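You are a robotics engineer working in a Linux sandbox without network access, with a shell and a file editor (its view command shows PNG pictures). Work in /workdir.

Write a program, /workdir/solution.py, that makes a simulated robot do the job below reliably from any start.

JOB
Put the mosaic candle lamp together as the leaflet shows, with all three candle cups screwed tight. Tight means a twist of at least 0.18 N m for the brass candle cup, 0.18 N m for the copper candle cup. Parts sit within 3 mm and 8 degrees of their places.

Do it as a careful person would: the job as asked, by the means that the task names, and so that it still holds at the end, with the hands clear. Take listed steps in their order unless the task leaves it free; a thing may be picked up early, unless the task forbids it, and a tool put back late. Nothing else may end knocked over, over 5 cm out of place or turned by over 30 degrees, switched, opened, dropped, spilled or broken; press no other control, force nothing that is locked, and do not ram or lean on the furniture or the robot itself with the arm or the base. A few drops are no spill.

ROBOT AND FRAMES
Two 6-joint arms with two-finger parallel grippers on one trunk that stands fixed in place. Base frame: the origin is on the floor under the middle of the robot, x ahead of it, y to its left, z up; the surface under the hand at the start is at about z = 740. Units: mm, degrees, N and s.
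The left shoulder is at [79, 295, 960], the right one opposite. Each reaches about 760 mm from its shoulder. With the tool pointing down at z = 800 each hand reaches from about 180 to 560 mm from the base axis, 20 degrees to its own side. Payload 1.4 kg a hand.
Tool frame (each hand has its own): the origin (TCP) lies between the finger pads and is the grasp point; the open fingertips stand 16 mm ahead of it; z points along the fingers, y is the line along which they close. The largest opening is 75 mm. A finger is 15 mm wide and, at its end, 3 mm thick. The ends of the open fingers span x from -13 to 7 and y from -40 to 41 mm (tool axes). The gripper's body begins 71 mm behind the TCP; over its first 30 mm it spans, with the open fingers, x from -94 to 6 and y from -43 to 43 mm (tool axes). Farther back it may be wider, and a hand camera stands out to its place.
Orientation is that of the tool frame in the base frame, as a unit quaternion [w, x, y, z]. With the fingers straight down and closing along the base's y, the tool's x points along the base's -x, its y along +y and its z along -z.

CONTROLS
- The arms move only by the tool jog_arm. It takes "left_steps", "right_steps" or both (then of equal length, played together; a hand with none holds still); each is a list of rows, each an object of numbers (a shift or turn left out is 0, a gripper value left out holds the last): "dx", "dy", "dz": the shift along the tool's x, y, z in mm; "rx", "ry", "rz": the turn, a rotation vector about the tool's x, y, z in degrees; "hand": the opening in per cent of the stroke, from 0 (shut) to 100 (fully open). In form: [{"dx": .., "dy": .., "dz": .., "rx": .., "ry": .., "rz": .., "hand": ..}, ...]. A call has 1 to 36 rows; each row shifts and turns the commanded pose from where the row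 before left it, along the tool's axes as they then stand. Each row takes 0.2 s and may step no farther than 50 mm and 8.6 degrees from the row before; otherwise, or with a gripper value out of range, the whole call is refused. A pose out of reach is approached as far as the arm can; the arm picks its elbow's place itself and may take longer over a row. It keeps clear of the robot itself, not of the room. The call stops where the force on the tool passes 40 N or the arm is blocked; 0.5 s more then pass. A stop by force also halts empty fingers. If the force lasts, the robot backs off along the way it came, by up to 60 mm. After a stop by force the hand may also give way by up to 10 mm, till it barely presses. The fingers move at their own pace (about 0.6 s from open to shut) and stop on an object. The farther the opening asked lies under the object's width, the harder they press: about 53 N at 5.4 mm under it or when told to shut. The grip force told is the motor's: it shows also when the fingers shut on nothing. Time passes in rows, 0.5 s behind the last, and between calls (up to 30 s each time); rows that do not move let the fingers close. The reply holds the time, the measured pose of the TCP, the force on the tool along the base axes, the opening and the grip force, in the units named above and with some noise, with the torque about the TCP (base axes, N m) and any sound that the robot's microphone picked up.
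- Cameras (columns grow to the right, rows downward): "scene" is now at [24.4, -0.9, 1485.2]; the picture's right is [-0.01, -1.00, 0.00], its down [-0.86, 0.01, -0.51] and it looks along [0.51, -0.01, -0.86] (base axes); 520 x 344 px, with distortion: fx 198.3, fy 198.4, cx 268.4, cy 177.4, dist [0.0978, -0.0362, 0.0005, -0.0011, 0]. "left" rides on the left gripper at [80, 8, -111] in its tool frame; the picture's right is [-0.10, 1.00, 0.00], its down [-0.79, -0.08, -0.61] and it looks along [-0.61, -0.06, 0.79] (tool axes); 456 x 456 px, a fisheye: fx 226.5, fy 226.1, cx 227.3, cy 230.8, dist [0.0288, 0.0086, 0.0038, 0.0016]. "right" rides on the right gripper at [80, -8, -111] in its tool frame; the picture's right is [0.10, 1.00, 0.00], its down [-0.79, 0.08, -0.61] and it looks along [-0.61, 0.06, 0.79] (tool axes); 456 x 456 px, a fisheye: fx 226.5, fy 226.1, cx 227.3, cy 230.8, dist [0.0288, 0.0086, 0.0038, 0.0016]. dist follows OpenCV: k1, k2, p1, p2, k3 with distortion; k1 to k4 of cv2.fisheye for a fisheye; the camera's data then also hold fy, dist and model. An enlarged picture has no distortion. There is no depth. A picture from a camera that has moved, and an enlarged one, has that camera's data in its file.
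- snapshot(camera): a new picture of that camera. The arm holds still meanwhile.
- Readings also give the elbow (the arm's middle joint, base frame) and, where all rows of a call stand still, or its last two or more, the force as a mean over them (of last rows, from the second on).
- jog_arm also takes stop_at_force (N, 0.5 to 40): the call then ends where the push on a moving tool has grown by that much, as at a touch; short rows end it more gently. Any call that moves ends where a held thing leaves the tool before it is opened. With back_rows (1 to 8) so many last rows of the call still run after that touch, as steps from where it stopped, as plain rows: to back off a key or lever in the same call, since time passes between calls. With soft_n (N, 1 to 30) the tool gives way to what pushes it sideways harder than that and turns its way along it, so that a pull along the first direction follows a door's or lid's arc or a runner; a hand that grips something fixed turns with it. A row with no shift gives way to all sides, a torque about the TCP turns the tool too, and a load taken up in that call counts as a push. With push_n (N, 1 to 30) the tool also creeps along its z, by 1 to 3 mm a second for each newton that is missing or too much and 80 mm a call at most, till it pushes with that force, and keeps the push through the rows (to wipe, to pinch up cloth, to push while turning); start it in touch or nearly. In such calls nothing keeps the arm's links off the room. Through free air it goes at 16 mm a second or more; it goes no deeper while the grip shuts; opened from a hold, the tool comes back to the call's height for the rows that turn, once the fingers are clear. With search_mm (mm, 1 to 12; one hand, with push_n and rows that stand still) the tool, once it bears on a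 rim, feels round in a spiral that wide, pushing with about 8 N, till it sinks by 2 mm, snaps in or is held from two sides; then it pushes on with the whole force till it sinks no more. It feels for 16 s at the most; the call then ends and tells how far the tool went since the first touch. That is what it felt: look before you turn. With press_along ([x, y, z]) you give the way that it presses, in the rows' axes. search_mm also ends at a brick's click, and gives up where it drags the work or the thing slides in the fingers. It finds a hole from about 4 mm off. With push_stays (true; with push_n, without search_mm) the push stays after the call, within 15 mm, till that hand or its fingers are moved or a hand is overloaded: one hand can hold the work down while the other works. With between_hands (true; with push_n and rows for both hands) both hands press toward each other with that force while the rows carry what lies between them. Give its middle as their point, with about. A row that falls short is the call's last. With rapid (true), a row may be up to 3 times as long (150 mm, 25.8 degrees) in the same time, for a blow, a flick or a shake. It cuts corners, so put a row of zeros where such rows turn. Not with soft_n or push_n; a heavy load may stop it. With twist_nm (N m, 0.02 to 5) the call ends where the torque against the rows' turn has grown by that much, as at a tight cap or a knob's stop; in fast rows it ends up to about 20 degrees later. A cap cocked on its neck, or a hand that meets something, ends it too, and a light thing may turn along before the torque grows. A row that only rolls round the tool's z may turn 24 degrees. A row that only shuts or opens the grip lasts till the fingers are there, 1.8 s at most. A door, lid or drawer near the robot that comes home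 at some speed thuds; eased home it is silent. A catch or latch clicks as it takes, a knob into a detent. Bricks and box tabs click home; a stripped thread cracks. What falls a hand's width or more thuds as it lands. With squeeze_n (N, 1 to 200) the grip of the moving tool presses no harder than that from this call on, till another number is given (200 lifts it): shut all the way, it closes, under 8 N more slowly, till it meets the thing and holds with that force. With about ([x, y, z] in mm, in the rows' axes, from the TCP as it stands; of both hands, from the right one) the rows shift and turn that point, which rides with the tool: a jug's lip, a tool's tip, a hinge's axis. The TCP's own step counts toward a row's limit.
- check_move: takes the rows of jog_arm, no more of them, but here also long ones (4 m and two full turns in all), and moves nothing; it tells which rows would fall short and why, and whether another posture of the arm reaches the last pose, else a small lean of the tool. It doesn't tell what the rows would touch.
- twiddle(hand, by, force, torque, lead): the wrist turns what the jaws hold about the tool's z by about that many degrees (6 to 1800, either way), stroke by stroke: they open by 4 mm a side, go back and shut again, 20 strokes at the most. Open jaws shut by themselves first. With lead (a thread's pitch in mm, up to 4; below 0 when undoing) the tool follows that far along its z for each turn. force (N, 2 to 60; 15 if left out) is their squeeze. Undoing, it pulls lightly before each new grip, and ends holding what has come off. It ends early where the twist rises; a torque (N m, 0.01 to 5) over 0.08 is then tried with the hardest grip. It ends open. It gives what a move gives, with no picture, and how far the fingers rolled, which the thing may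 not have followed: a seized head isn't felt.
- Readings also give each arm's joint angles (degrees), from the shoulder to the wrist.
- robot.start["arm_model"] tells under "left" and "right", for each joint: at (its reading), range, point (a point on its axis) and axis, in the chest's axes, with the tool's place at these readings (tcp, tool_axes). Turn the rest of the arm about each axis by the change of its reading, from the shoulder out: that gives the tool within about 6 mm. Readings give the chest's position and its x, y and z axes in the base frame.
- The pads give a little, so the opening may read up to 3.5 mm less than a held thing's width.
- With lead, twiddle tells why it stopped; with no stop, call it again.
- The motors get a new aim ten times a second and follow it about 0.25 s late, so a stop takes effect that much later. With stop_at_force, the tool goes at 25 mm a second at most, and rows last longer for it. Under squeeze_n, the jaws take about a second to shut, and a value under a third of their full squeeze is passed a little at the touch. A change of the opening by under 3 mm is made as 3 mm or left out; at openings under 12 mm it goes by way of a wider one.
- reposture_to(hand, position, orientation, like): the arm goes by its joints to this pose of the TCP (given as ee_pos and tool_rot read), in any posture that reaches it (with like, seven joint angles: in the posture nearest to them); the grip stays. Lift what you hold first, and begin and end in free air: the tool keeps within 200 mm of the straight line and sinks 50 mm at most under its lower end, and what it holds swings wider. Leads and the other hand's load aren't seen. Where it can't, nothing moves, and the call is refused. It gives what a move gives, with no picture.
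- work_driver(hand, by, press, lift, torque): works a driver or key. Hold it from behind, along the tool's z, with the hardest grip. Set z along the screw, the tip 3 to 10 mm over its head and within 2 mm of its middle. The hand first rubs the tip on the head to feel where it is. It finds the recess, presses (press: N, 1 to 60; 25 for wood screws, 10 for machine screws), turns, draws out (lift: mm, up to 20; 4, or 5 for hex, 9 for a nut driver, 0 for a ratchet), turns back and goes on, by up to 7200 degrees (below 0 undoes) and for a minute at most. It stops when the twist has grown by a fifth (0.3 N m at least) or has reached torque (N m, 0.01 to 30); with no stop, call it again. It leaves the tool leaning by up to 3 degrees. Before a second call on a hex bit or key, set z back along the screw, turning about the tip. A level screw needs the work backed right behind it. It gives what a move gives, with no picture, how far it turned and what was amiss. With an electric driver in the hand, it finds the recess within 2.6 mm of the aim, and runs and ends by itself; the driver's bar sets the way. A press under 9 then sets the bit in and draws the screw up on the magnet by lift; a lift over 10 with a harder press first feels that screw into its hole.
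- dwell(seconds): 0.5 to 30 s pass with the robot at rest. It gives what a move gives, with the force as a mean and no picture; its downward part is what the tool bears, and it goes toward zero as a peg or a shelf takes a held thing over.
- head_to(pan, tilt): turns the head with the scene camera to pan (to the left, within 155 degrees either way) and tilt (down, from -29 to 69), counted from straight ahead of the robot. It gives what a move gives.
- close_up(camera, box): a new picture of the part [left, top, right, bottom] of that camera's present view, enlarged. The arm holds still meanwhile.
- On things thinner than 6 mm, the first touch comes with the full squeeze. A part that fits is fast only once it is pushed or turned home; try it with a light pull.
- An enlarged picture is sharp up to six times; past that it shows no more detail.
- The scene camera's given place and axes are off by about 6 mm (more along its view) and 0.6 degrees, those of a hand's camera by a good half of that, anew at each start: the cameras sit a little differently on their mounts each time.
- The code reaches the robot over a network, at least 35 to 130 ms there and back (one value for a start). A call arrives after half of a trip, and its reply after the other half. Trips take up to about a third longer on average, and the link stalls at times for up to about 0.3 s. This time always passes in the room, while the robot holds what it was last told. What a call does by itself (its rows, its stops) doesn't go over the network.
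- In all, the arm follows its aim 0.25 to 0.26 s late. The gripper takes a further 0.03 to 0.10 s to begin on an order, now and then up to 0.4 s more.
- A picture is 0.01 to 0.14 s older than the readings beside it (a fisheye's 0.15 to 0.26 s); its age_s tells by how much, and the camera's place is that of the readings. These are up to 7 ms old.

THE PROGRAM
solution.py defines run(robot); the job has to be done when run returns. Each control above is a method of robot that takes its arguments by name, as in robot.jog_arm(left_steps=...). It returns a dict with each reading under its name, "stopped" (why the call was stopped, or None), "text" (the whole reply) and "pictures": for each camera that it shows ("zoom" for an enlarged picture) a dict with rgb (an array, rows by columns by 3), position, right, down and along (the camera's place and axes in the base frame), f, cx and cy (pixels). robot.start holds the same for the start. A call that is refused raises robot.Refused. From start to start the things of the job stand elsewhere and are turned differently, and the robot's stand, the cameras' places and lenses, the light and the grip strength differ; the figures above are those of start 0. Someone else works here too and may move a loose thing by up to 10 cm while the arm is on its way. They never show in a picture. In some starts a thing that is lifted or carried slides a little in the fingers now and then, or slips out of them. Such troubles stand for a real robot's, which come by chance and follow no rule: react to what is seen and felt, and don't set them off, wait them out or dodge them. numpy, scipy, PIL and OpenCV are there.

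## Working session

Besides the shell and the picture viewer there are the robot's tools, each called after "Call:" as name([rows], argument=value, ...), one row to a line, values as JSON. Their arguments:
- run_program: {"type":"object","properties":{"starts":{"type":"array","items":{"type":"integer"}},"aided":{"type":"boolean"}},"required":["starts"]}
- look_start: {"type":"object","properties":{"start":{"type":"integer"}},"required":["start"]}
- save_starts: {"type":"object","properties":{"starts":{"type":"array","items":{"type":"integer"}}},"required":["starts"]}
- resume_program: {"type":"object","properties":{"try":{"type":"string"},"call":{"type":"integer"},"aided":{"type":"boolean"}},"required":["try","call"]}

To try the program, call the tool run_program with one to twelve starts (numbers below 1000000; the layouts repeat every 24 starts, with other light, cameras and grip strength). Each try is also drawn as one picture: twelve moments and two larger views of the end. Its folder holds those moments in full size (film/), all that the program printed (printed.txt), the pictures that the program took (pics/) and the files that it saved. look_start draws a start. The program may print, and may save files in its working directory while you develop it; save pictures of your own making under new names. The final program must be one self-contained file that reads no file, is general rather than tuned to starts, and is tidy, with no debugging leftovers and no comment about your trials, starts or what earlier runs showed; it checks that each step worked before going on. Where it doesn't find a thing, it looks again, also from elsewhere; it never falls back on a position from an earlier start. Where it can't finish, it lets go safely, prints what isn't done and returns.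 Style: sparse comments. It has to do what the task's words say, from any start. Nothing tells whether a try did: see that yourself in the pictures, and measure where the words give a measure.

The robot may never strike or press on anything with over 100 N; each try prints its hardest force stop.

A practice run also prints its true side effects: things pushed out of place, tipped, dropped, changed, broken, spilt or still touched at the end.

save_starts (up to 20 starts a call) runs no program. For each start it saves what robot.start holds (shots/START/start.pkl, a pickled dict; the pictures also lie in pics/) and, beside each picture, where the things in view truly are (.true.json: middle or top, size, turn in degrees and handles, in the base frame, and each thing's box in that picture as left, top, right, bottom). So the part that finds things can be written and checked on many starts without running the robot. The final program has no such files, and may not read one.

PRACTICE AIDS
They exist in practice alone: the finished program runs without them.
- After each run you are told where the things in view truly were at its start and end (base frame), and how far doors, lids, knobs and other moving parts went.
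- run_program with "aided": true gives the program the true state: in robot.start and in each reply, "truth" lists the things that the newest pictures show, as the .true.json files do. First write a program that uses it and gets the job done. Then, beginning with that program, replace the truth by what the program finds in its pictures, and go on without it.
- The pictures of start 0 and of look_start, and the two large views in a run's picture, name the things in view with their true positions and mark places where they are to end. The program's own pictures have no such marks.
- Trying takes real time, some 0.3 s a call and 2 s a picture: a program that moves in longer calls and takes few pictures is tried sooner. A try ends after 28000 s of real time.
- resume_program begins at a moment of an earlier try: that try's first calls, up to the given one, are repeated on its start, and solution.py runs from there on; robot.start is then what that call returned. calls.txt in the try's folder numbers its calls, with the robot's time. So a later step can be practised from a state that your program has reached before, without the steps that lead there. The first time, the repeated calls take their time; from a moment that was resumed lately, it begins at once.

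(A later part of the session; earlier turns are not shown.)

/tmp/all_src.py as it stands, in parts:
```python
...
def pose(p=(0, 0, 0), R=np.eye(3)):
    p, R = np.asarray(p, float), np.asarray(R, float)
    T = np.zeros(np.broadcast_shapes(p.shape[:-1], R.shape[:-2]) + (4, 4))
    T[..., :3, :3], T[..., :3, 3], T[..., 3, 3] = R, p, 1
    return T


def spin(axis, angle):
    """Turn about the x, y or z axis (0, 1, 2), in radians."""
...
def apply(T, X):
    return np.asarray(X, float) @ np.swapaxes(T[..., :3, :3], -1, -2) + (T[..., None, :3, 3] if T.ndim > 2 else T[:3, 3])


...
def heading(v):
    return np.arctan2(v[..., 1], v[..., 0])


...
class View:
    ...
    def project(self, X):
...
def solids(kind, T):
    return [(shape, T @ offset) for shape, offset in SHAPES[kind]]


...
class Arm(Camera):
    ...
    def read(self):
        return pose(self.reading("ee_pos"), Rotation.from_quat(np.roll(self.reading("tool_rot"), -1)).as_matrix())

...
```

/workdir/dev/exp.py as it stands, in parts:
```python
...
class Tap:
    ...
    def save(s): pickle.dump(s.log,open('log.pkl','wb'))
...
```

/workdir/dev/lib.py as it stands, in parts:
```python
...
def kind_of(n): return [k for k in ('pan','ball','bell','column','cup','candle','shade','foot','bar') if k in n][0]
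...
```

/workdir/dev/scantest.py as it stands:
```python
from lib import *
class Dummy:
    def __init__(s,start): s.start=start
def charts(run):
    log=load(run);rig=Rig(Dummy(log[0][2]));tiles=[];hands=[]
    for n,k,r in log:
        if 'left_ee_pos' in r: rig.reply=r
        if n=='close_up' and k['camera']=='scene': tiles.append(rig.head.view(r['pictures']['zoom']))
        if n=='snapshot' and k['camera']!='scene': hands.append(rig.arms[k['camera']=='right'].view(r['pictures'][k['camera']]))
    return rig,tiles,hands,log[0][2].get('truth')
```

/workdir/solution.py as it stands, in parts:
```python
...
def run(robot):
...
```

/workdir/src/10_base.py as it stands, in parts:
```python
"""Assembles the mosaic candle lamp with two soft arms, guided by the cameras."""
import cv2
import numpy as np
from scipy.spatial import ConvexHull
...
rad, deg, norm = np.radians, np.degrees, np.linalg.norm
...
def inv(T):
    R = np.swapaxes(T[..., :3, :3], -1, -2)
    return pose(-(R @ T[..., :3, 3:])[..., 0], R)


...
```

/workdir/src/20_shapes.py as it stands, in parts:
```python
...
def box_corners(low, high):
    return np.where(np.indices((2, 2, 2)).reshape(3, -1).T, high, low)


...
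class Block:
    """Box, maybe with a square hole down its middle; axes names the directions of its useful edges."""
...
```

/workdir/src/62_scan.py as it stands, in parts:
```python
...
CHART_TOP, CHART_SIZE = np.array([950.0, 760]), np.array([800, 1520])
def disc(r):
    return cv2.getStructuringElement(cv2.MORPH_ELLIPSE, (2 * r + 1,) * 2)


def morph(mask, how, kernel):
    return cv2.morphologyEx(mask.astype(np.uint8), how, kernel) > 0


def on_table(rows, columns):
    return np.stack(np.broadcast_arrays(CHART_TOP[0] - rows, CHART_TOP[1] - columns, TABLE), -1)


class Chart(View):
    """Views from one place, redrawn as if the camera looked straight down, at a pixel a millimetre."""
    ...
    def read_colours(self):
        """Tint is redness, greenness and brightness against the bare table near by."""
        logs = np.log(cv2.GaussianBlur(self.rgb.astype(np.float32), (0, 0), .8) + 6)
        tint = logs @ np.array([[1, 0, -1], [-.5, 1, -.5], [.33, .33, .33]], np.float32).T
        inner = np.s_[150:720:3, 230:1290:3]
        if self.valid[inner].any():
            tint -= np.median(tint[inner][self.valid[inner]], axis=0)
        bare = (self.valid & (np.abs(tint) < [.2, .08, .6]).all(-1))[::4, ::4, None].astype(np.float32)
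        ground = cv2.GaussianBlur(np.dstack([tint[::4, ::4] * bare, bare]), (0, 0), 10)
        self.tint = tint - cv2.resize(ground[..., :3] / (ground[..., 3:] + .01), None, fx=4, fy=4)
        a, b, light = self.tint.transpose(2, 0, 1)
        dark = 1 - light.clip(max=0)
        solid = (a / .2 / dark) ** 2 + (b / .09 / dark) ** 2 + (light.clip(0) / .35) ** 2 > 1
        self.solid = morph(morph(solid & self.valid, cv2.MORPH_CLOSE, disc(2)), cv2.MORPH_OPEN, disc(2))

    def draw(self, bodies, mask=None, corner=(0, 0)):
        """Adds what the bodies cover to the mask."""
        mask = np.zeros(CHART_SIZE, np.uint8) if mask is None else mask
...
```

View /tmp/a.png

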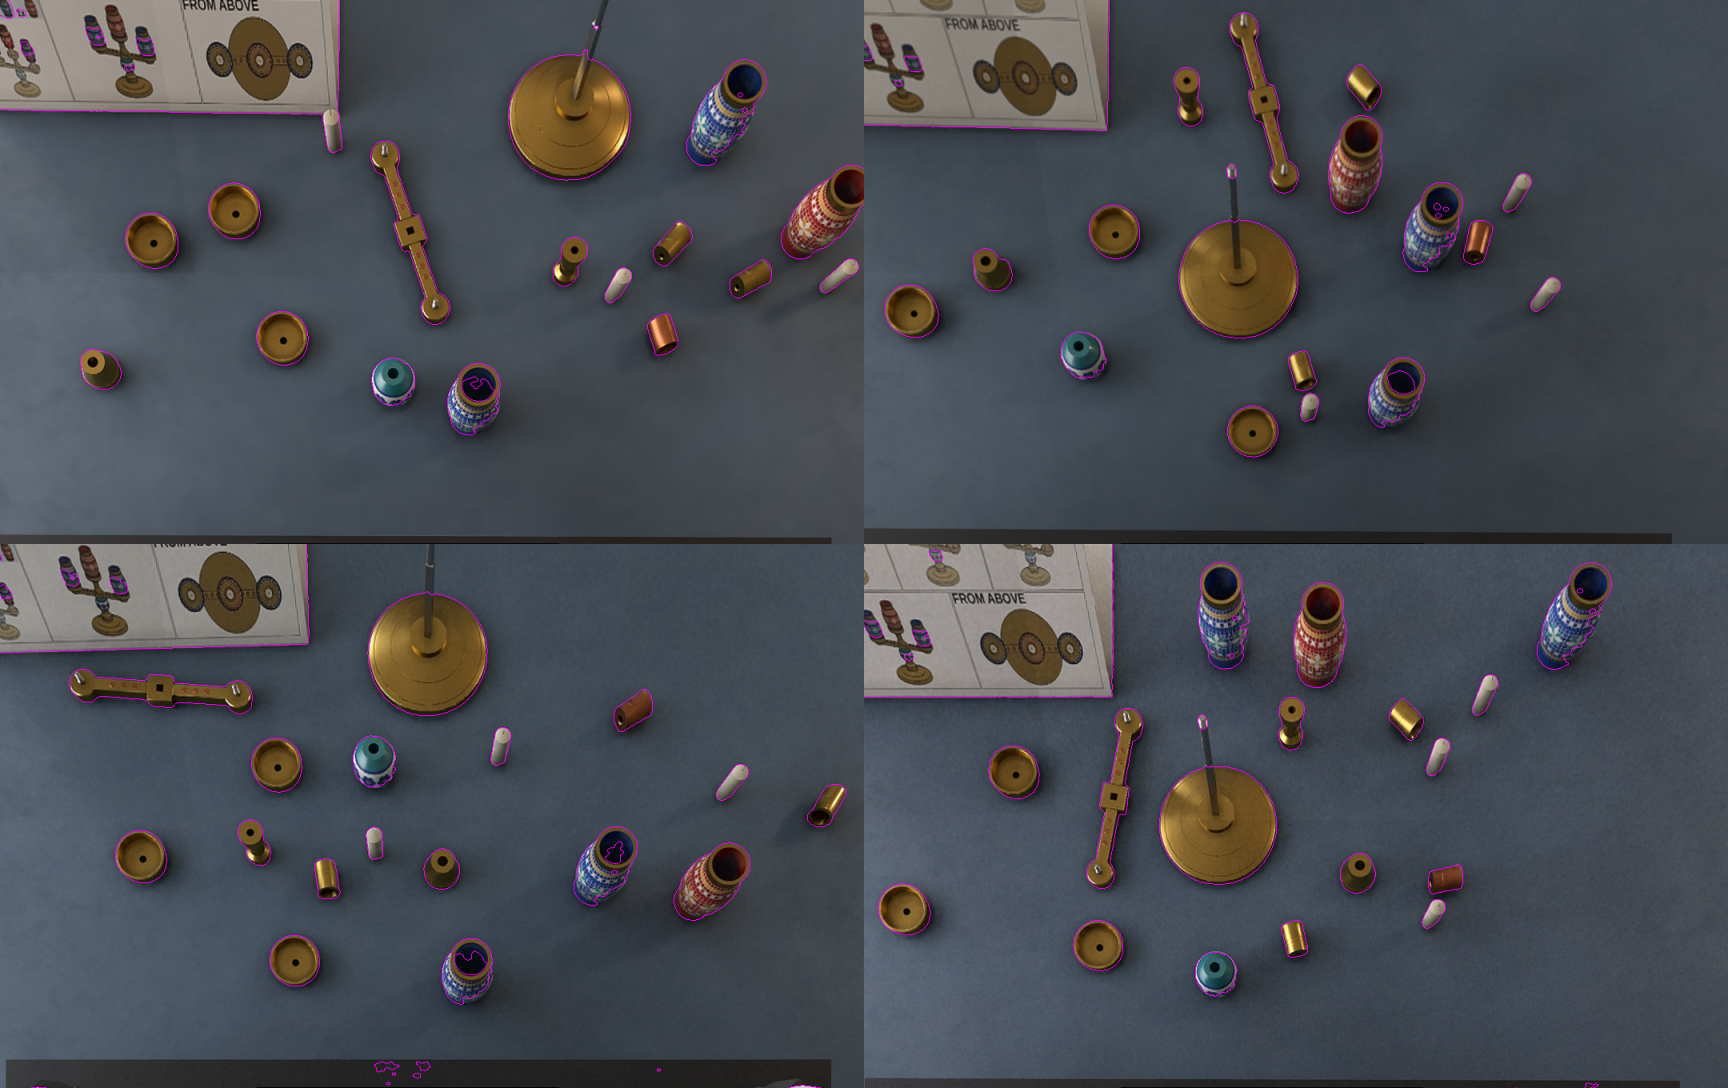

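```bash
cd /workdir; cat >> src/62_scan.py <<'E'

    def table_top(self):
        _, labels, stats, _ = cv2.connectedComponentsWithStats(morph(self.valid & ~self.solid, cv2.MORPH_OPEN, disc(20)).astype(np.uint8))
        bare = labels == 1 + stats[1:, cv2.CC_STAT_AREA].argmax()
        top = cv2.fillConvexPoly(np.zeros(CHART_SIZE, np.uint8), cv2.convexHull(cv2.findNonZero(bare.astype(np.uint8))), 1)
        return morph(top, cv2.MORPH_ERODE, disc(6))

    def leaflet(self, top):
        """The standing leaflet, as a wall on its front edge."""
        paper = self.solid & top & (np.abs(self.tint[..., :2] - [.3, .02]) < [.3, .09]).all(-1) & (self.tint[..., 2] > 0)
        paper = morph(morph(paper, cv2.MORPH_CLOSE, disc(12)), cv2.MORPH_OPEN, np.ones((35, 35), np.uint8))
        outlines = cv2.findContours(paper.astype(np.uint8), cv2.RETR_EXTERNAL, cv2.CHAIN_APPROX_NONE)[0]
        if not outlines:
            return []
        hull = cv2.convexHull(max(outlines, key=cv2.contourArea))[:, 0]
        X = on_table(hull[:, 1], hull[:, 0])
        turns = [spin(2, a) for a in rad(np.arange(-20, 20.1, .5))]
        middle = X.mean(0)
        turn = max(turns, key=lambda T: apply(inv(T), X - middle)[:, 0].min() + 0 * abs(T[0, 1]))
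        X = apply(inv(turn), X)
        front = X[X[:, 0] < X[:, 0].min() + 30]
        low, high = front.min(0), front.max(0) + [150, 0, 300]
        return [(Block((low - high) / 2 * [1, 1, 0], (high - low) / 2 * [1, 1, 2]), turn @ pose([*(low + high)[:2] / 2, TABLE]))]


# Redness and greenness of the paints.
TINTS = {"brass": (1.1, .21), "copper": (1.1, -.05), "white": (.33, .02), "painted": (-.22, .15), "blue": (.1, -.02), "red": (.85, -.14)}
# Angles at which a part can rest, the usual one first.
PITCHES = {"foot": (0,), "bar": (0,), "bell": (0, 114, 180), "ball": (0, 90, 180), "column": (0, 90), "pan": (0, 180),
           "cup": (88, 0, 180), "candle": (0, 90), "shade": (0, 90, 180)}


def resting(kind, pitch):
    T = spin(1, rad(pitch)) @ up(-HEIGHT[kind] / 2)
    return up(-min(apply(T @ offset, piece)[:, 2].min() for shape, offset in SHAPES[kind] for piece in shape.pieces)) @ T


def placements(chart, evidence, blob, kind, colour):
    """Ways in which a part could account for a blob, with their scores."""
    rows, columns = blob
    spot, out = on_table(rows.mean(), columns.mean()), []
    for rank, pitch in enumerate(PITCHES[kind]):
        seat = resting(kind, pitch)
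        scale = 1 - (apply(seat, [0, 0, min(HEIGHT[kind] / 2, 12 if kind == "foot" else 99)])[2]) / chart.f
        start = pose([*(chart.eye + (spot - chart.eye) * scale)[:2], TABLE])
        for yaw in range(0, 180, 5 if kind == "bar" else 15 if pitch % 180 else 180):
            T = start @ spin(2, rad(yaw)) @ seat
            bodies = solids(kind, T)[:1 if kind == "foot" else None]
            U = chart.project(np.vstack([apply(P, box_corners(shape.low, shape.high)) for shape, P in bodies]).clip(max=chart.eye + [1e4, 1e4, -15]))
            corner, size = U.min(0).astype(int) - 8, np.ptp(U, axis=0).astype(int) + 16
            if size.max() > 400:
                break
            shape = chart.draw(bodies, np.zeros(size[::-1], np.uint8), corner)
            if not .03 * len(rows) < shape.sum() < 2.2 * len(rows):
                break
            ring = cv2.dilate(shape, disc(7)) - cv2.dilate(shape, disc(3))
            rx, ry = np.ptp(columns) // 2, np.ptp(rows) // 2
            window = np.ix_(np.arange(corner[1] - ry, corner[1] + size[1] + ry).clip(0, CHART_SIZE[0] - 1),
                            np.arange(corner[0] - rx, corner[0] + size[0] + rx).clip(0, CHART_SIZE[1] - 1))
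            e, solid = evidence[window], (evidence[window] > 0).astype(np.float32)
            total = lambda image, mask: cv2.matchTemplate(image, mask.astype(np.float32), cv2.TM_CCORR)
            a, b = (total(chart.tint[..., k][window] * solid, shape) / (total(solid, shape) + 1) - TINTS[colour][k] for k in (0, 1))
            score = total(e, shape) / shape.sum() - total(solid, ring) / ring.sum() - (np.hypot(a / .3, b / .08) - 1).clip(0) / 2
            i, j = np.unravel_index(score.argmax(), score.shape)
            out.append((score[i, j] - .12 * (rank > 0), pose([(ry - i) * scale, (rx - j) * scale, 0]) @ T @ inv(seat), seat))
    return sorted(out, key=lambda each: -each[0])


def find(chart, region, wanted, known):
    """Looks for the wanted parts (kind, colour) in the region; known bodies are passed over."""
    wanted, known, found, rated = list(wanted), list(known), [], {}
    while wanted:
        open_ = region & chart.valid & ~morph(chart.draw(known), cv2.MORPH_DILATE, disc(3))
        evidence = np.where(chart.solid, 1, -1).astype(np.float32) * open_
        count, labels, stats, _ = cv2.connectedComponentsWithStats(morph(evidence > 0, cv2.MORPH_OPEN, disc(3)).astype(np.uint8))
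        guesses = []
        for k in np.flatnonzero((stats[:, cv2.CC_STAT_AREA] > 200) & (stats[:, cv2.CC_STAT_AREA] < 60000)):
            key = tuple(stats[k])
            if key not in rated:
                blob = np.nonzero(labels == k)
                rated[key] = [guess for part in set(wanted) for guess in confirmed(chart, placements(chart, evidence, blob, *part), part, known)]
            guesses += [guess for guess in rated[key] if guess[1] in wanted]
        score, part, base, seat = max(guesses, key=lambda guess: guess[0], default=(0,) * 4)
        if score < .9:
            break
        wanted.remove(part)
        found.append((part, base, seat, score))
        known += solids(part[0], base @ seat)
    return found


def confirmed(chart, guesses, part, known):
    """Scores the best placements by their edges too."""
    for score, base, seat in guesses[:2]:
        if score > .3:
            for turn in (0, np.pi) if abs(seat[2, 2]) < .9 else (0,):
                T = base @ spin(2, turn)
                fit = Fit([chart], solids(part[0], T @ seat), T[:3, 3], (2, 2, .01, 1e-4, 1e-4, .1), fixed=known)
                yield score + fit.match, part, fit.M @ T, seat


PARTS = [("foot", "brass"), ("bell", "brass"), ("ball", "painted"), ("bar", "brass"), ("column", "brass"), *[("pan", "brass")] * 3,
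         *[("cup", "brass")] * 2, ("cup", "copper"), *[("candle", "white")] * 3, *[("shade", "blue")] * 2, ("shade", "red")]
E
cat >> dev/scantest.py <<'E'
def survey_test(run,pic=False):
    import time
    rig,tiles,hands,tr=charts(run);t0=time.time();c=Chart(tiles[:6]);top=c.table_top();wall=c.leaflet(top);F=find(c,top,PARTS,wall)
    out=[];D=[]
    for t in tr:
        k=kind_of(t['name']);m=[f for f in F if f[0][0]==k and (k!='shade' and k!='cup' or f[0][1] in t['name'])]
        if not m: out.append('MISS '+t['name']);continue
        f=min(m,key=lambda f:norm(f[1][:2,3]-t['centre'][:2]));D.append(f[1][:2,3]-t['centre'][:2])
        if norm(D[-1])>25 or (k=='cup')!=(abs(f[2][2,2])<.9) or f[2][2,2]<-.9: out.append('BAD '+t['name'])
        if k=='cup': out.append('cup yaw %d/%d'%(deg(heading(f[1][:3,0])),t['yaw']))
    print(run,len(F),'%.1fs'%(time.time()-t0),'low',[(f[0][0],round(float(f[3]),2)) for f in F[-3:]],np.mean(D,0),np.std(D,0),out,[(T[:2,3].round()+[s.low[0],0],round(s.high[1]*2),round(deg(heading(T[:3,0])))) for s,T in wall])
    im=c.rgb.copy()
    for f in F: draw(c,solids(f[0][0],f[1]@f[2]),sc=1,im=im)
    m=c.draw(wall)>0;im[m&~morph(m,cv2.MORPH_ERODE,disc(1))]=(0,255,0);im[top&~morph(top,cv2.MORPH_ERODE,disc(1))]=(255,255,0)
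    return im,F,wall
if __name__=='__main__':
    ims=[survey_test(r)[0] for r in sys.argv[1:]];save([cv2.resize(i,None,fx=.6,fy=.6,interpolation=cv2.INTER_AREA) for i in ims[:4]],cols=2)
E
cd dev; python3 scantest.py 015_start{1,2,4,9,0,3,5,6,7,8}
```

```text
015_start1 17 15.1s low [('bar', 1.39), ('shade', 1.37), ('shade', 1.25)] [ 5.35 -1.59] [4.07 9.48] ['BAD blue mosaic shade', 'cup yaw -42/137', 'cup yaw -60/119'] [(array([709.21, 313.  ]), 450, -1)]
015_start2 17 15.5s low [('foot', 1.59), ('cup', 1.59), ('shade', 1.41)] [-2.74 12.77] [3.2  1.93] ['cup yaw -161/16', 'cup yaw -138/39'] [(array([691.98, 426.  ]), 439, -2)]
015_start4 17 15.1s low [('cup', 1.58), ('cup', 1.52), ('shade', 1.39)] [ 4.81 -7.  ] [1.49 1.14] ['cup yaw -62/118', 'cup yaw -74/-69'] [(array([691.21, 395.  ]), 434, -2)]
015_start9 17 15.4s low [('cup', 1.67), ('bar', 1.62), ('cup', 1.5)] [-7.53 -0.58] [1.3  1.26] ['cup yaw -134/43', 'cup yaw 16/-167'] [(array([658.5, 412. ]), 422, 0)]
015_start0 17 15.2s low [('shade', 1.69), ('cup', 1.6), ('shade', 1.63)] [-7.73 -0.82] [1.14 1.65] ['cup yaw -36/140', 'cup yaw 75/72'] [(array([683.53, 389.  ]), 425, 1)]
015_start3 17 16.2s low [('candle', 1.69), ('cup', 1.66), ('cup', 1.65)] [ 2.59 -3.07] [0.68 0.94] ['cup yaw 90/88', 'cup yaw 16/-166'] [(array([707.43, 330.  ]), 425, 0)]
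015_start5 17 16.1s low [('cup', 1.58), ('cup', 1.47), ('shade', 1.34)] [15.84  3.4 ] [3.33 2.3 ] ['cup yaw -162/18', 'cup yaw -12/167'] [(array([728.23, 343.  ]), 440, -1)]
015_start6 17 16.0s low [('bar', 1.67), ('foot', 1.65), ('cup', 1.57)] [2.85 9.55] [1.53 1.35] ['cup yaw 161/-22', 'cup yaw 104/-76'] [(array([674.05, 318.  ]), 360, -6)]
015_start7 17 15.5s low [('cup', 1.7), ('bar', 1.69), ('shade', 1.43)] [-3.47 -3.06] [1.52 2.42] ['cup yaw -65/114', 'cup yaw -81/95'] [(array([689.18, 362.  ]), 432, -2)]
015_start8 17 16.4s low [('shade', 1.65), ('cup', 1.63), ('shade', 1.49)] [ 18.38 -10.47] [1.45 1.99] ['cup yaw -169/8', 'cup yaw 147/-32'] [(array([719.06, 341.  ]), 424, 2)]
```

View /tmp/a.png

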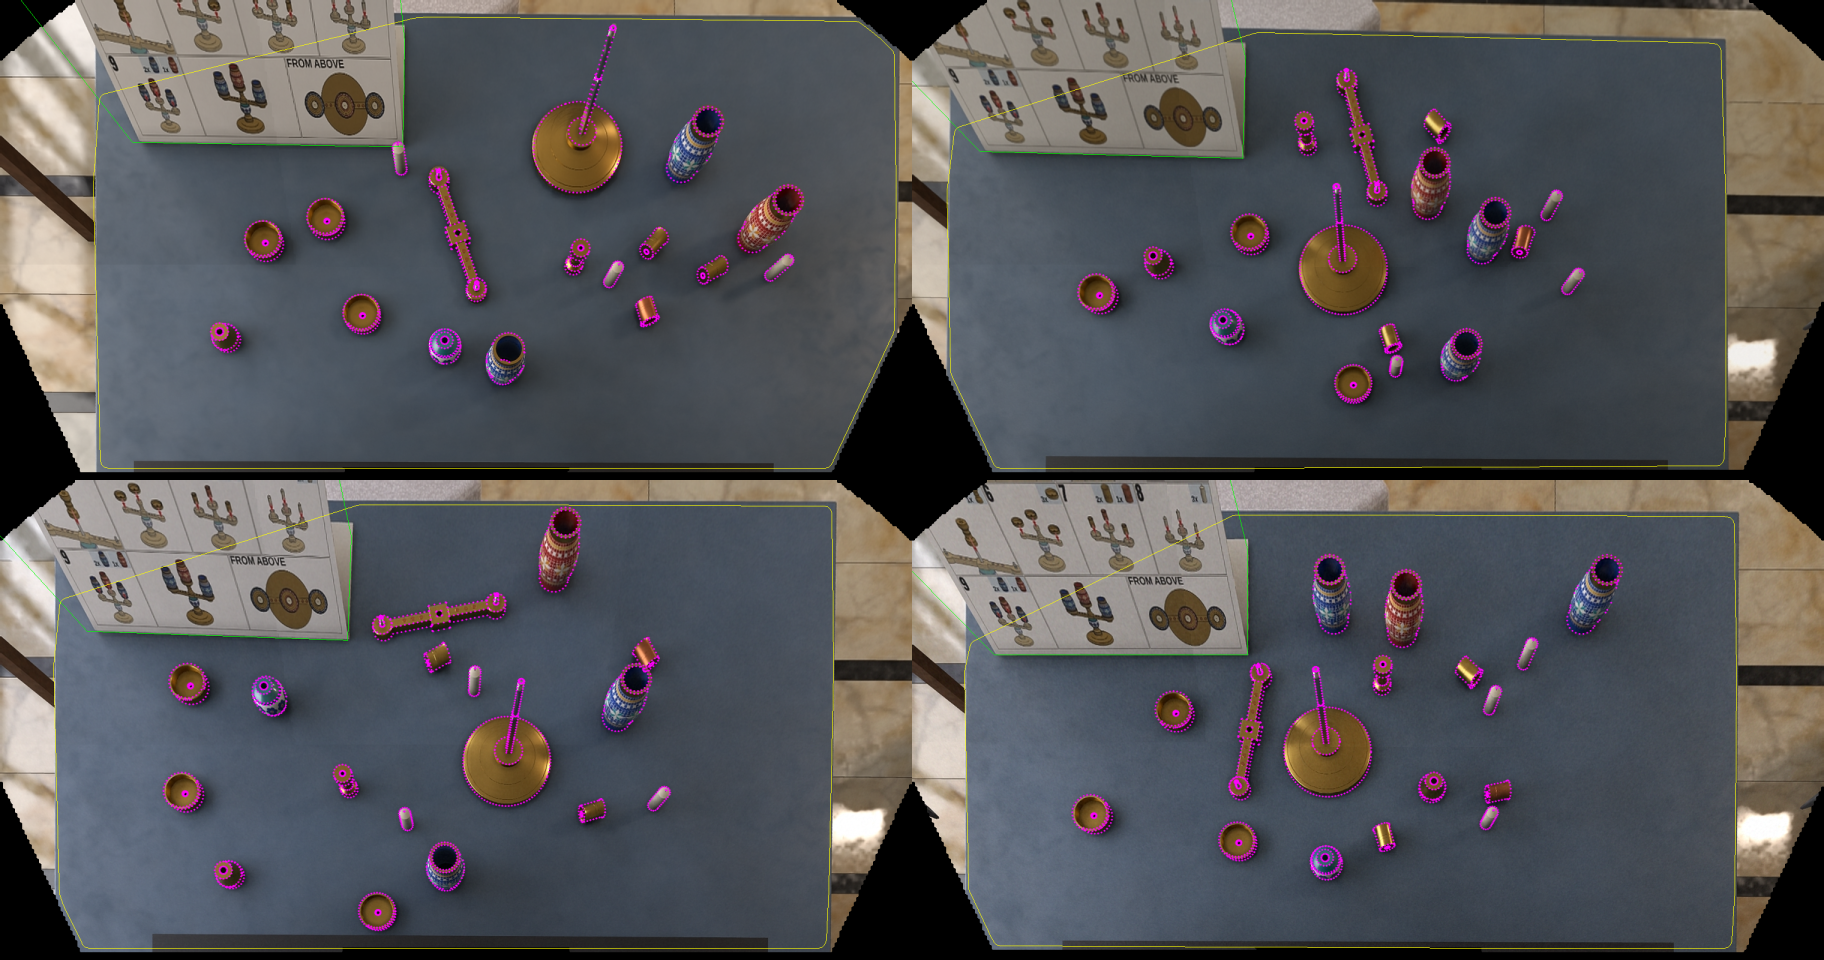

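```bash
cd /workdir; python3 - <<'E'
s=open('src/62_scan.py').read()
a=s.index("        hull = cv2.convexHull(max(outlines");b=s.index("        X = apply(inv(turn), X)")
s=s[:a]+'''        X = on_table(*max(outlines, key=cv2.contourArea)[:, 0, ::-1].T)
        depths = [(apply(spin(2, -a), X)[:, 0], a) for a in rad(np.arange(-20, 20.1, .5))]
        turn = spin(2, max(depths, key=lambda each: (each[0] < each[0].min() + 6).sum())[1])
'''+s[b:]
s=s.replace('''        self.solid = morph(morph(solid & self.valid, cv2.MORPH_CLOSE, disc(2)), cv2.MORPH_OPEN, disc(2))
''','''        solid = morph(morph(solid & self.valid, cv2.MORPH_CLOSE, disc(2)), cv2.MORPH_OPEN, disc(2))
        _, labels, stats, _ = cv2.connectedComponentsWithStats((~solid).astype(np.uint8))
        self.solid = solid | (stats[:, cv2.CC_STAT_AREA] < 1500)[labels]
''')
s=s.replace('''            out.append((score[i, j] - .12 * (rank > 0)''','''            if score[i, j] < -.1 and kind != "bar":
                break
            out.append((score[i, j] - .2 * (rank > 0)''')
s=s.replace('''            if not .03 * len(rows) < shape.sum() < 2.2 * len(rows):''','''            if not len(rows) / (30 if len(rows) > 6000 else 8) < shape.sum() < 2.2 * len(rows):''')
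s=s.replace('''def resting(kind, pitch):''','''@functools.cache
def resting(kind, pitch):''')
open('src/62_scan.py','w').write(s)
s=open('src/10_base.py').read()
s=s.replace('import cv2\n','import functools\n\nimport cv2\n',1)
open('src/10_base.py','w').write(s)
E
cd dev; python3 scantest.py 015_start{6,1,0,3,2,4,9,5,7,8} | cut -c1-250; python3 - <<'E'
from scantest import *
import cProfile,pstats
cProfile.run("survey_test('015_start1')","/tmp/p");pstats.Stats('/tmp/p').sort_stats('tottime').print_stats(8)
E
```

```text
015_start6 17 11.0s low [('bar', 1.67), ('foot', 1.65), ('cup', 1.57)] [2.85 9.55] [1.53 1.35] ['cup yaw 161/-22', 'cup yaw 104/-76'] [(array([674.06, 320.  ]), 363, -6)]
015_start1 17 11.1s low [('foot', 1.44), ('shade', 1.41), ('bar', 1.39)] [ 5.42 -1.6 ] [3.97 9.49] ['cup yaw -42/137', 'cup yaw -60/119'] [(array([710.04, 313.  ]), 451, 0)]
015_start0 17 10.3s low [('bar', 1.7), ('shade', 1.64), ('cup', 1.77)] [-7.74 -0.83] [1.15 1.65] ['cup yaw -40/140', 'cup yaw 75/72'] [(array([684.02, 395.  ]), 436, 2)]
015_start3 17 10.4s low [('candle', 1.69), ('cup', 1.66), ('cup', 1.65)] [ 2.59 -3.08] [0.68 0.94] ['cup yaw 90/88', 'cup yaw 16/-166'] [(array([707.08, 336.  ]), 437, 0)]
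015_start2 17 10.1s low [('cup', 1.61), ('foot', 1.59), ('cup', 1.59)] [-2.74 12.77] [3.2  1.93] ['cup yaw -161/16', 'cup yaw -138/39'] [(array([692.09, 425.  ]), 440, -2)]
015_start4 17 10.3s low [('foot', 1.63), ('cup', 1.58), ('cup', 1.52)] [ 4.81 -7.  ] [1.5  1.14] ['cup yaw -62/118', 'cup yaw -74/-69'] [(array([691.1, 395. ]), 439, -2)]
015_start9 17 10.6s low [('cup', 1.67), ('bar', 1.62), ('cup', 1.5)] [-7.53 -0.58] [1.3  1.26] ['cup yaw -134/43', 'cup yaw 16/-167'] [(array([658.5, 412. ]), 422, 0)]
015_start5 17 10.0s low [('foot', 1.59), ('cup', 1.58), ('cup', 1.47)] [15.83  3.4 ] [3.34 2.29] ['cup yaw -162/18', 'cup yaw -12/167'] [(array([728., 344.]), 441, 0)]
015_start7 17 11.6s low [('shade', 1.73), ('cup', 1.7), ('bar', 1.69)] [-3.47 -3.06] [1.52 2.42] ['cup yaw -65/114', 'cup yaw -81/95'] [(array([690.03, 367.  ]), 442, -2)]
015_start8 17 11.6s low [('bell', 1.71), ('cup', 1.67), ('cup', 1.63)] [ 18.38 -10.47] [1.45 1.99] ['cup yaw -169/8', 'cup yaw 147/-32'] [(array([718.07, 347.  ]), 436, 2)]
015_start1 17 12.6s low [('foot', 1.44), ('shade', 1.41), ('bar', 1.39)] [ 5.42 -1.6 ] [3.97 9.49] ['cup yaw -42/137', 'cup yaw -60/119'] [(array([710.04, 313.  ]), 451, 0)]
Sun Dec 27 05:47:07 2026    /tmp/p

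         1259463 function calls (1259437 primitive calls) in 12.704 seconds

   Ordered by: internal time
   List reduced from 428 to 8 due to restriction <8>

   ncalls  tottime  percall  cumtime  percall filename:lineno(function)
     6174    7.977    0.001    7.977    0.001 {matchTemplate}
      198    0.745    0.004   10.607    0.054 /tmp/all_src.py:828(placements)
     3087    0.677    0.000    6.070    0.002 /tmp/all_src.py:852(<genexpr>)
    13563    0.223    0.000    0.238    0.000 /tmp/all_src.py:296(project)
     2058    0.208    0.000    0.208    0.000 {dilate}
    24637    0.197    0.000    0.197    0.000 {method 'reduce' of 'numpy.ufunc' objects}
     8625    0.142    0.000    0.142    0.000 {convexHull}
```

```bash
cd /workdir/dev; python3 - <<'E'
from scantest import *
im=survey_test('015_start6')[0];cv2.imwrite('/tmp/a.png',im[:450,:900,::-1])
E
```

```text
015_start6 17 12.1s low [('bar', 1.67), ('foot', 1.65), ('cup', 1.57)] [2.85 9.55] [1.53 1.35] ['cup yaw 161/-22', 'cup yaw 104/-76'] [(array([674.06, 320.  ]), 363, -6)]
```

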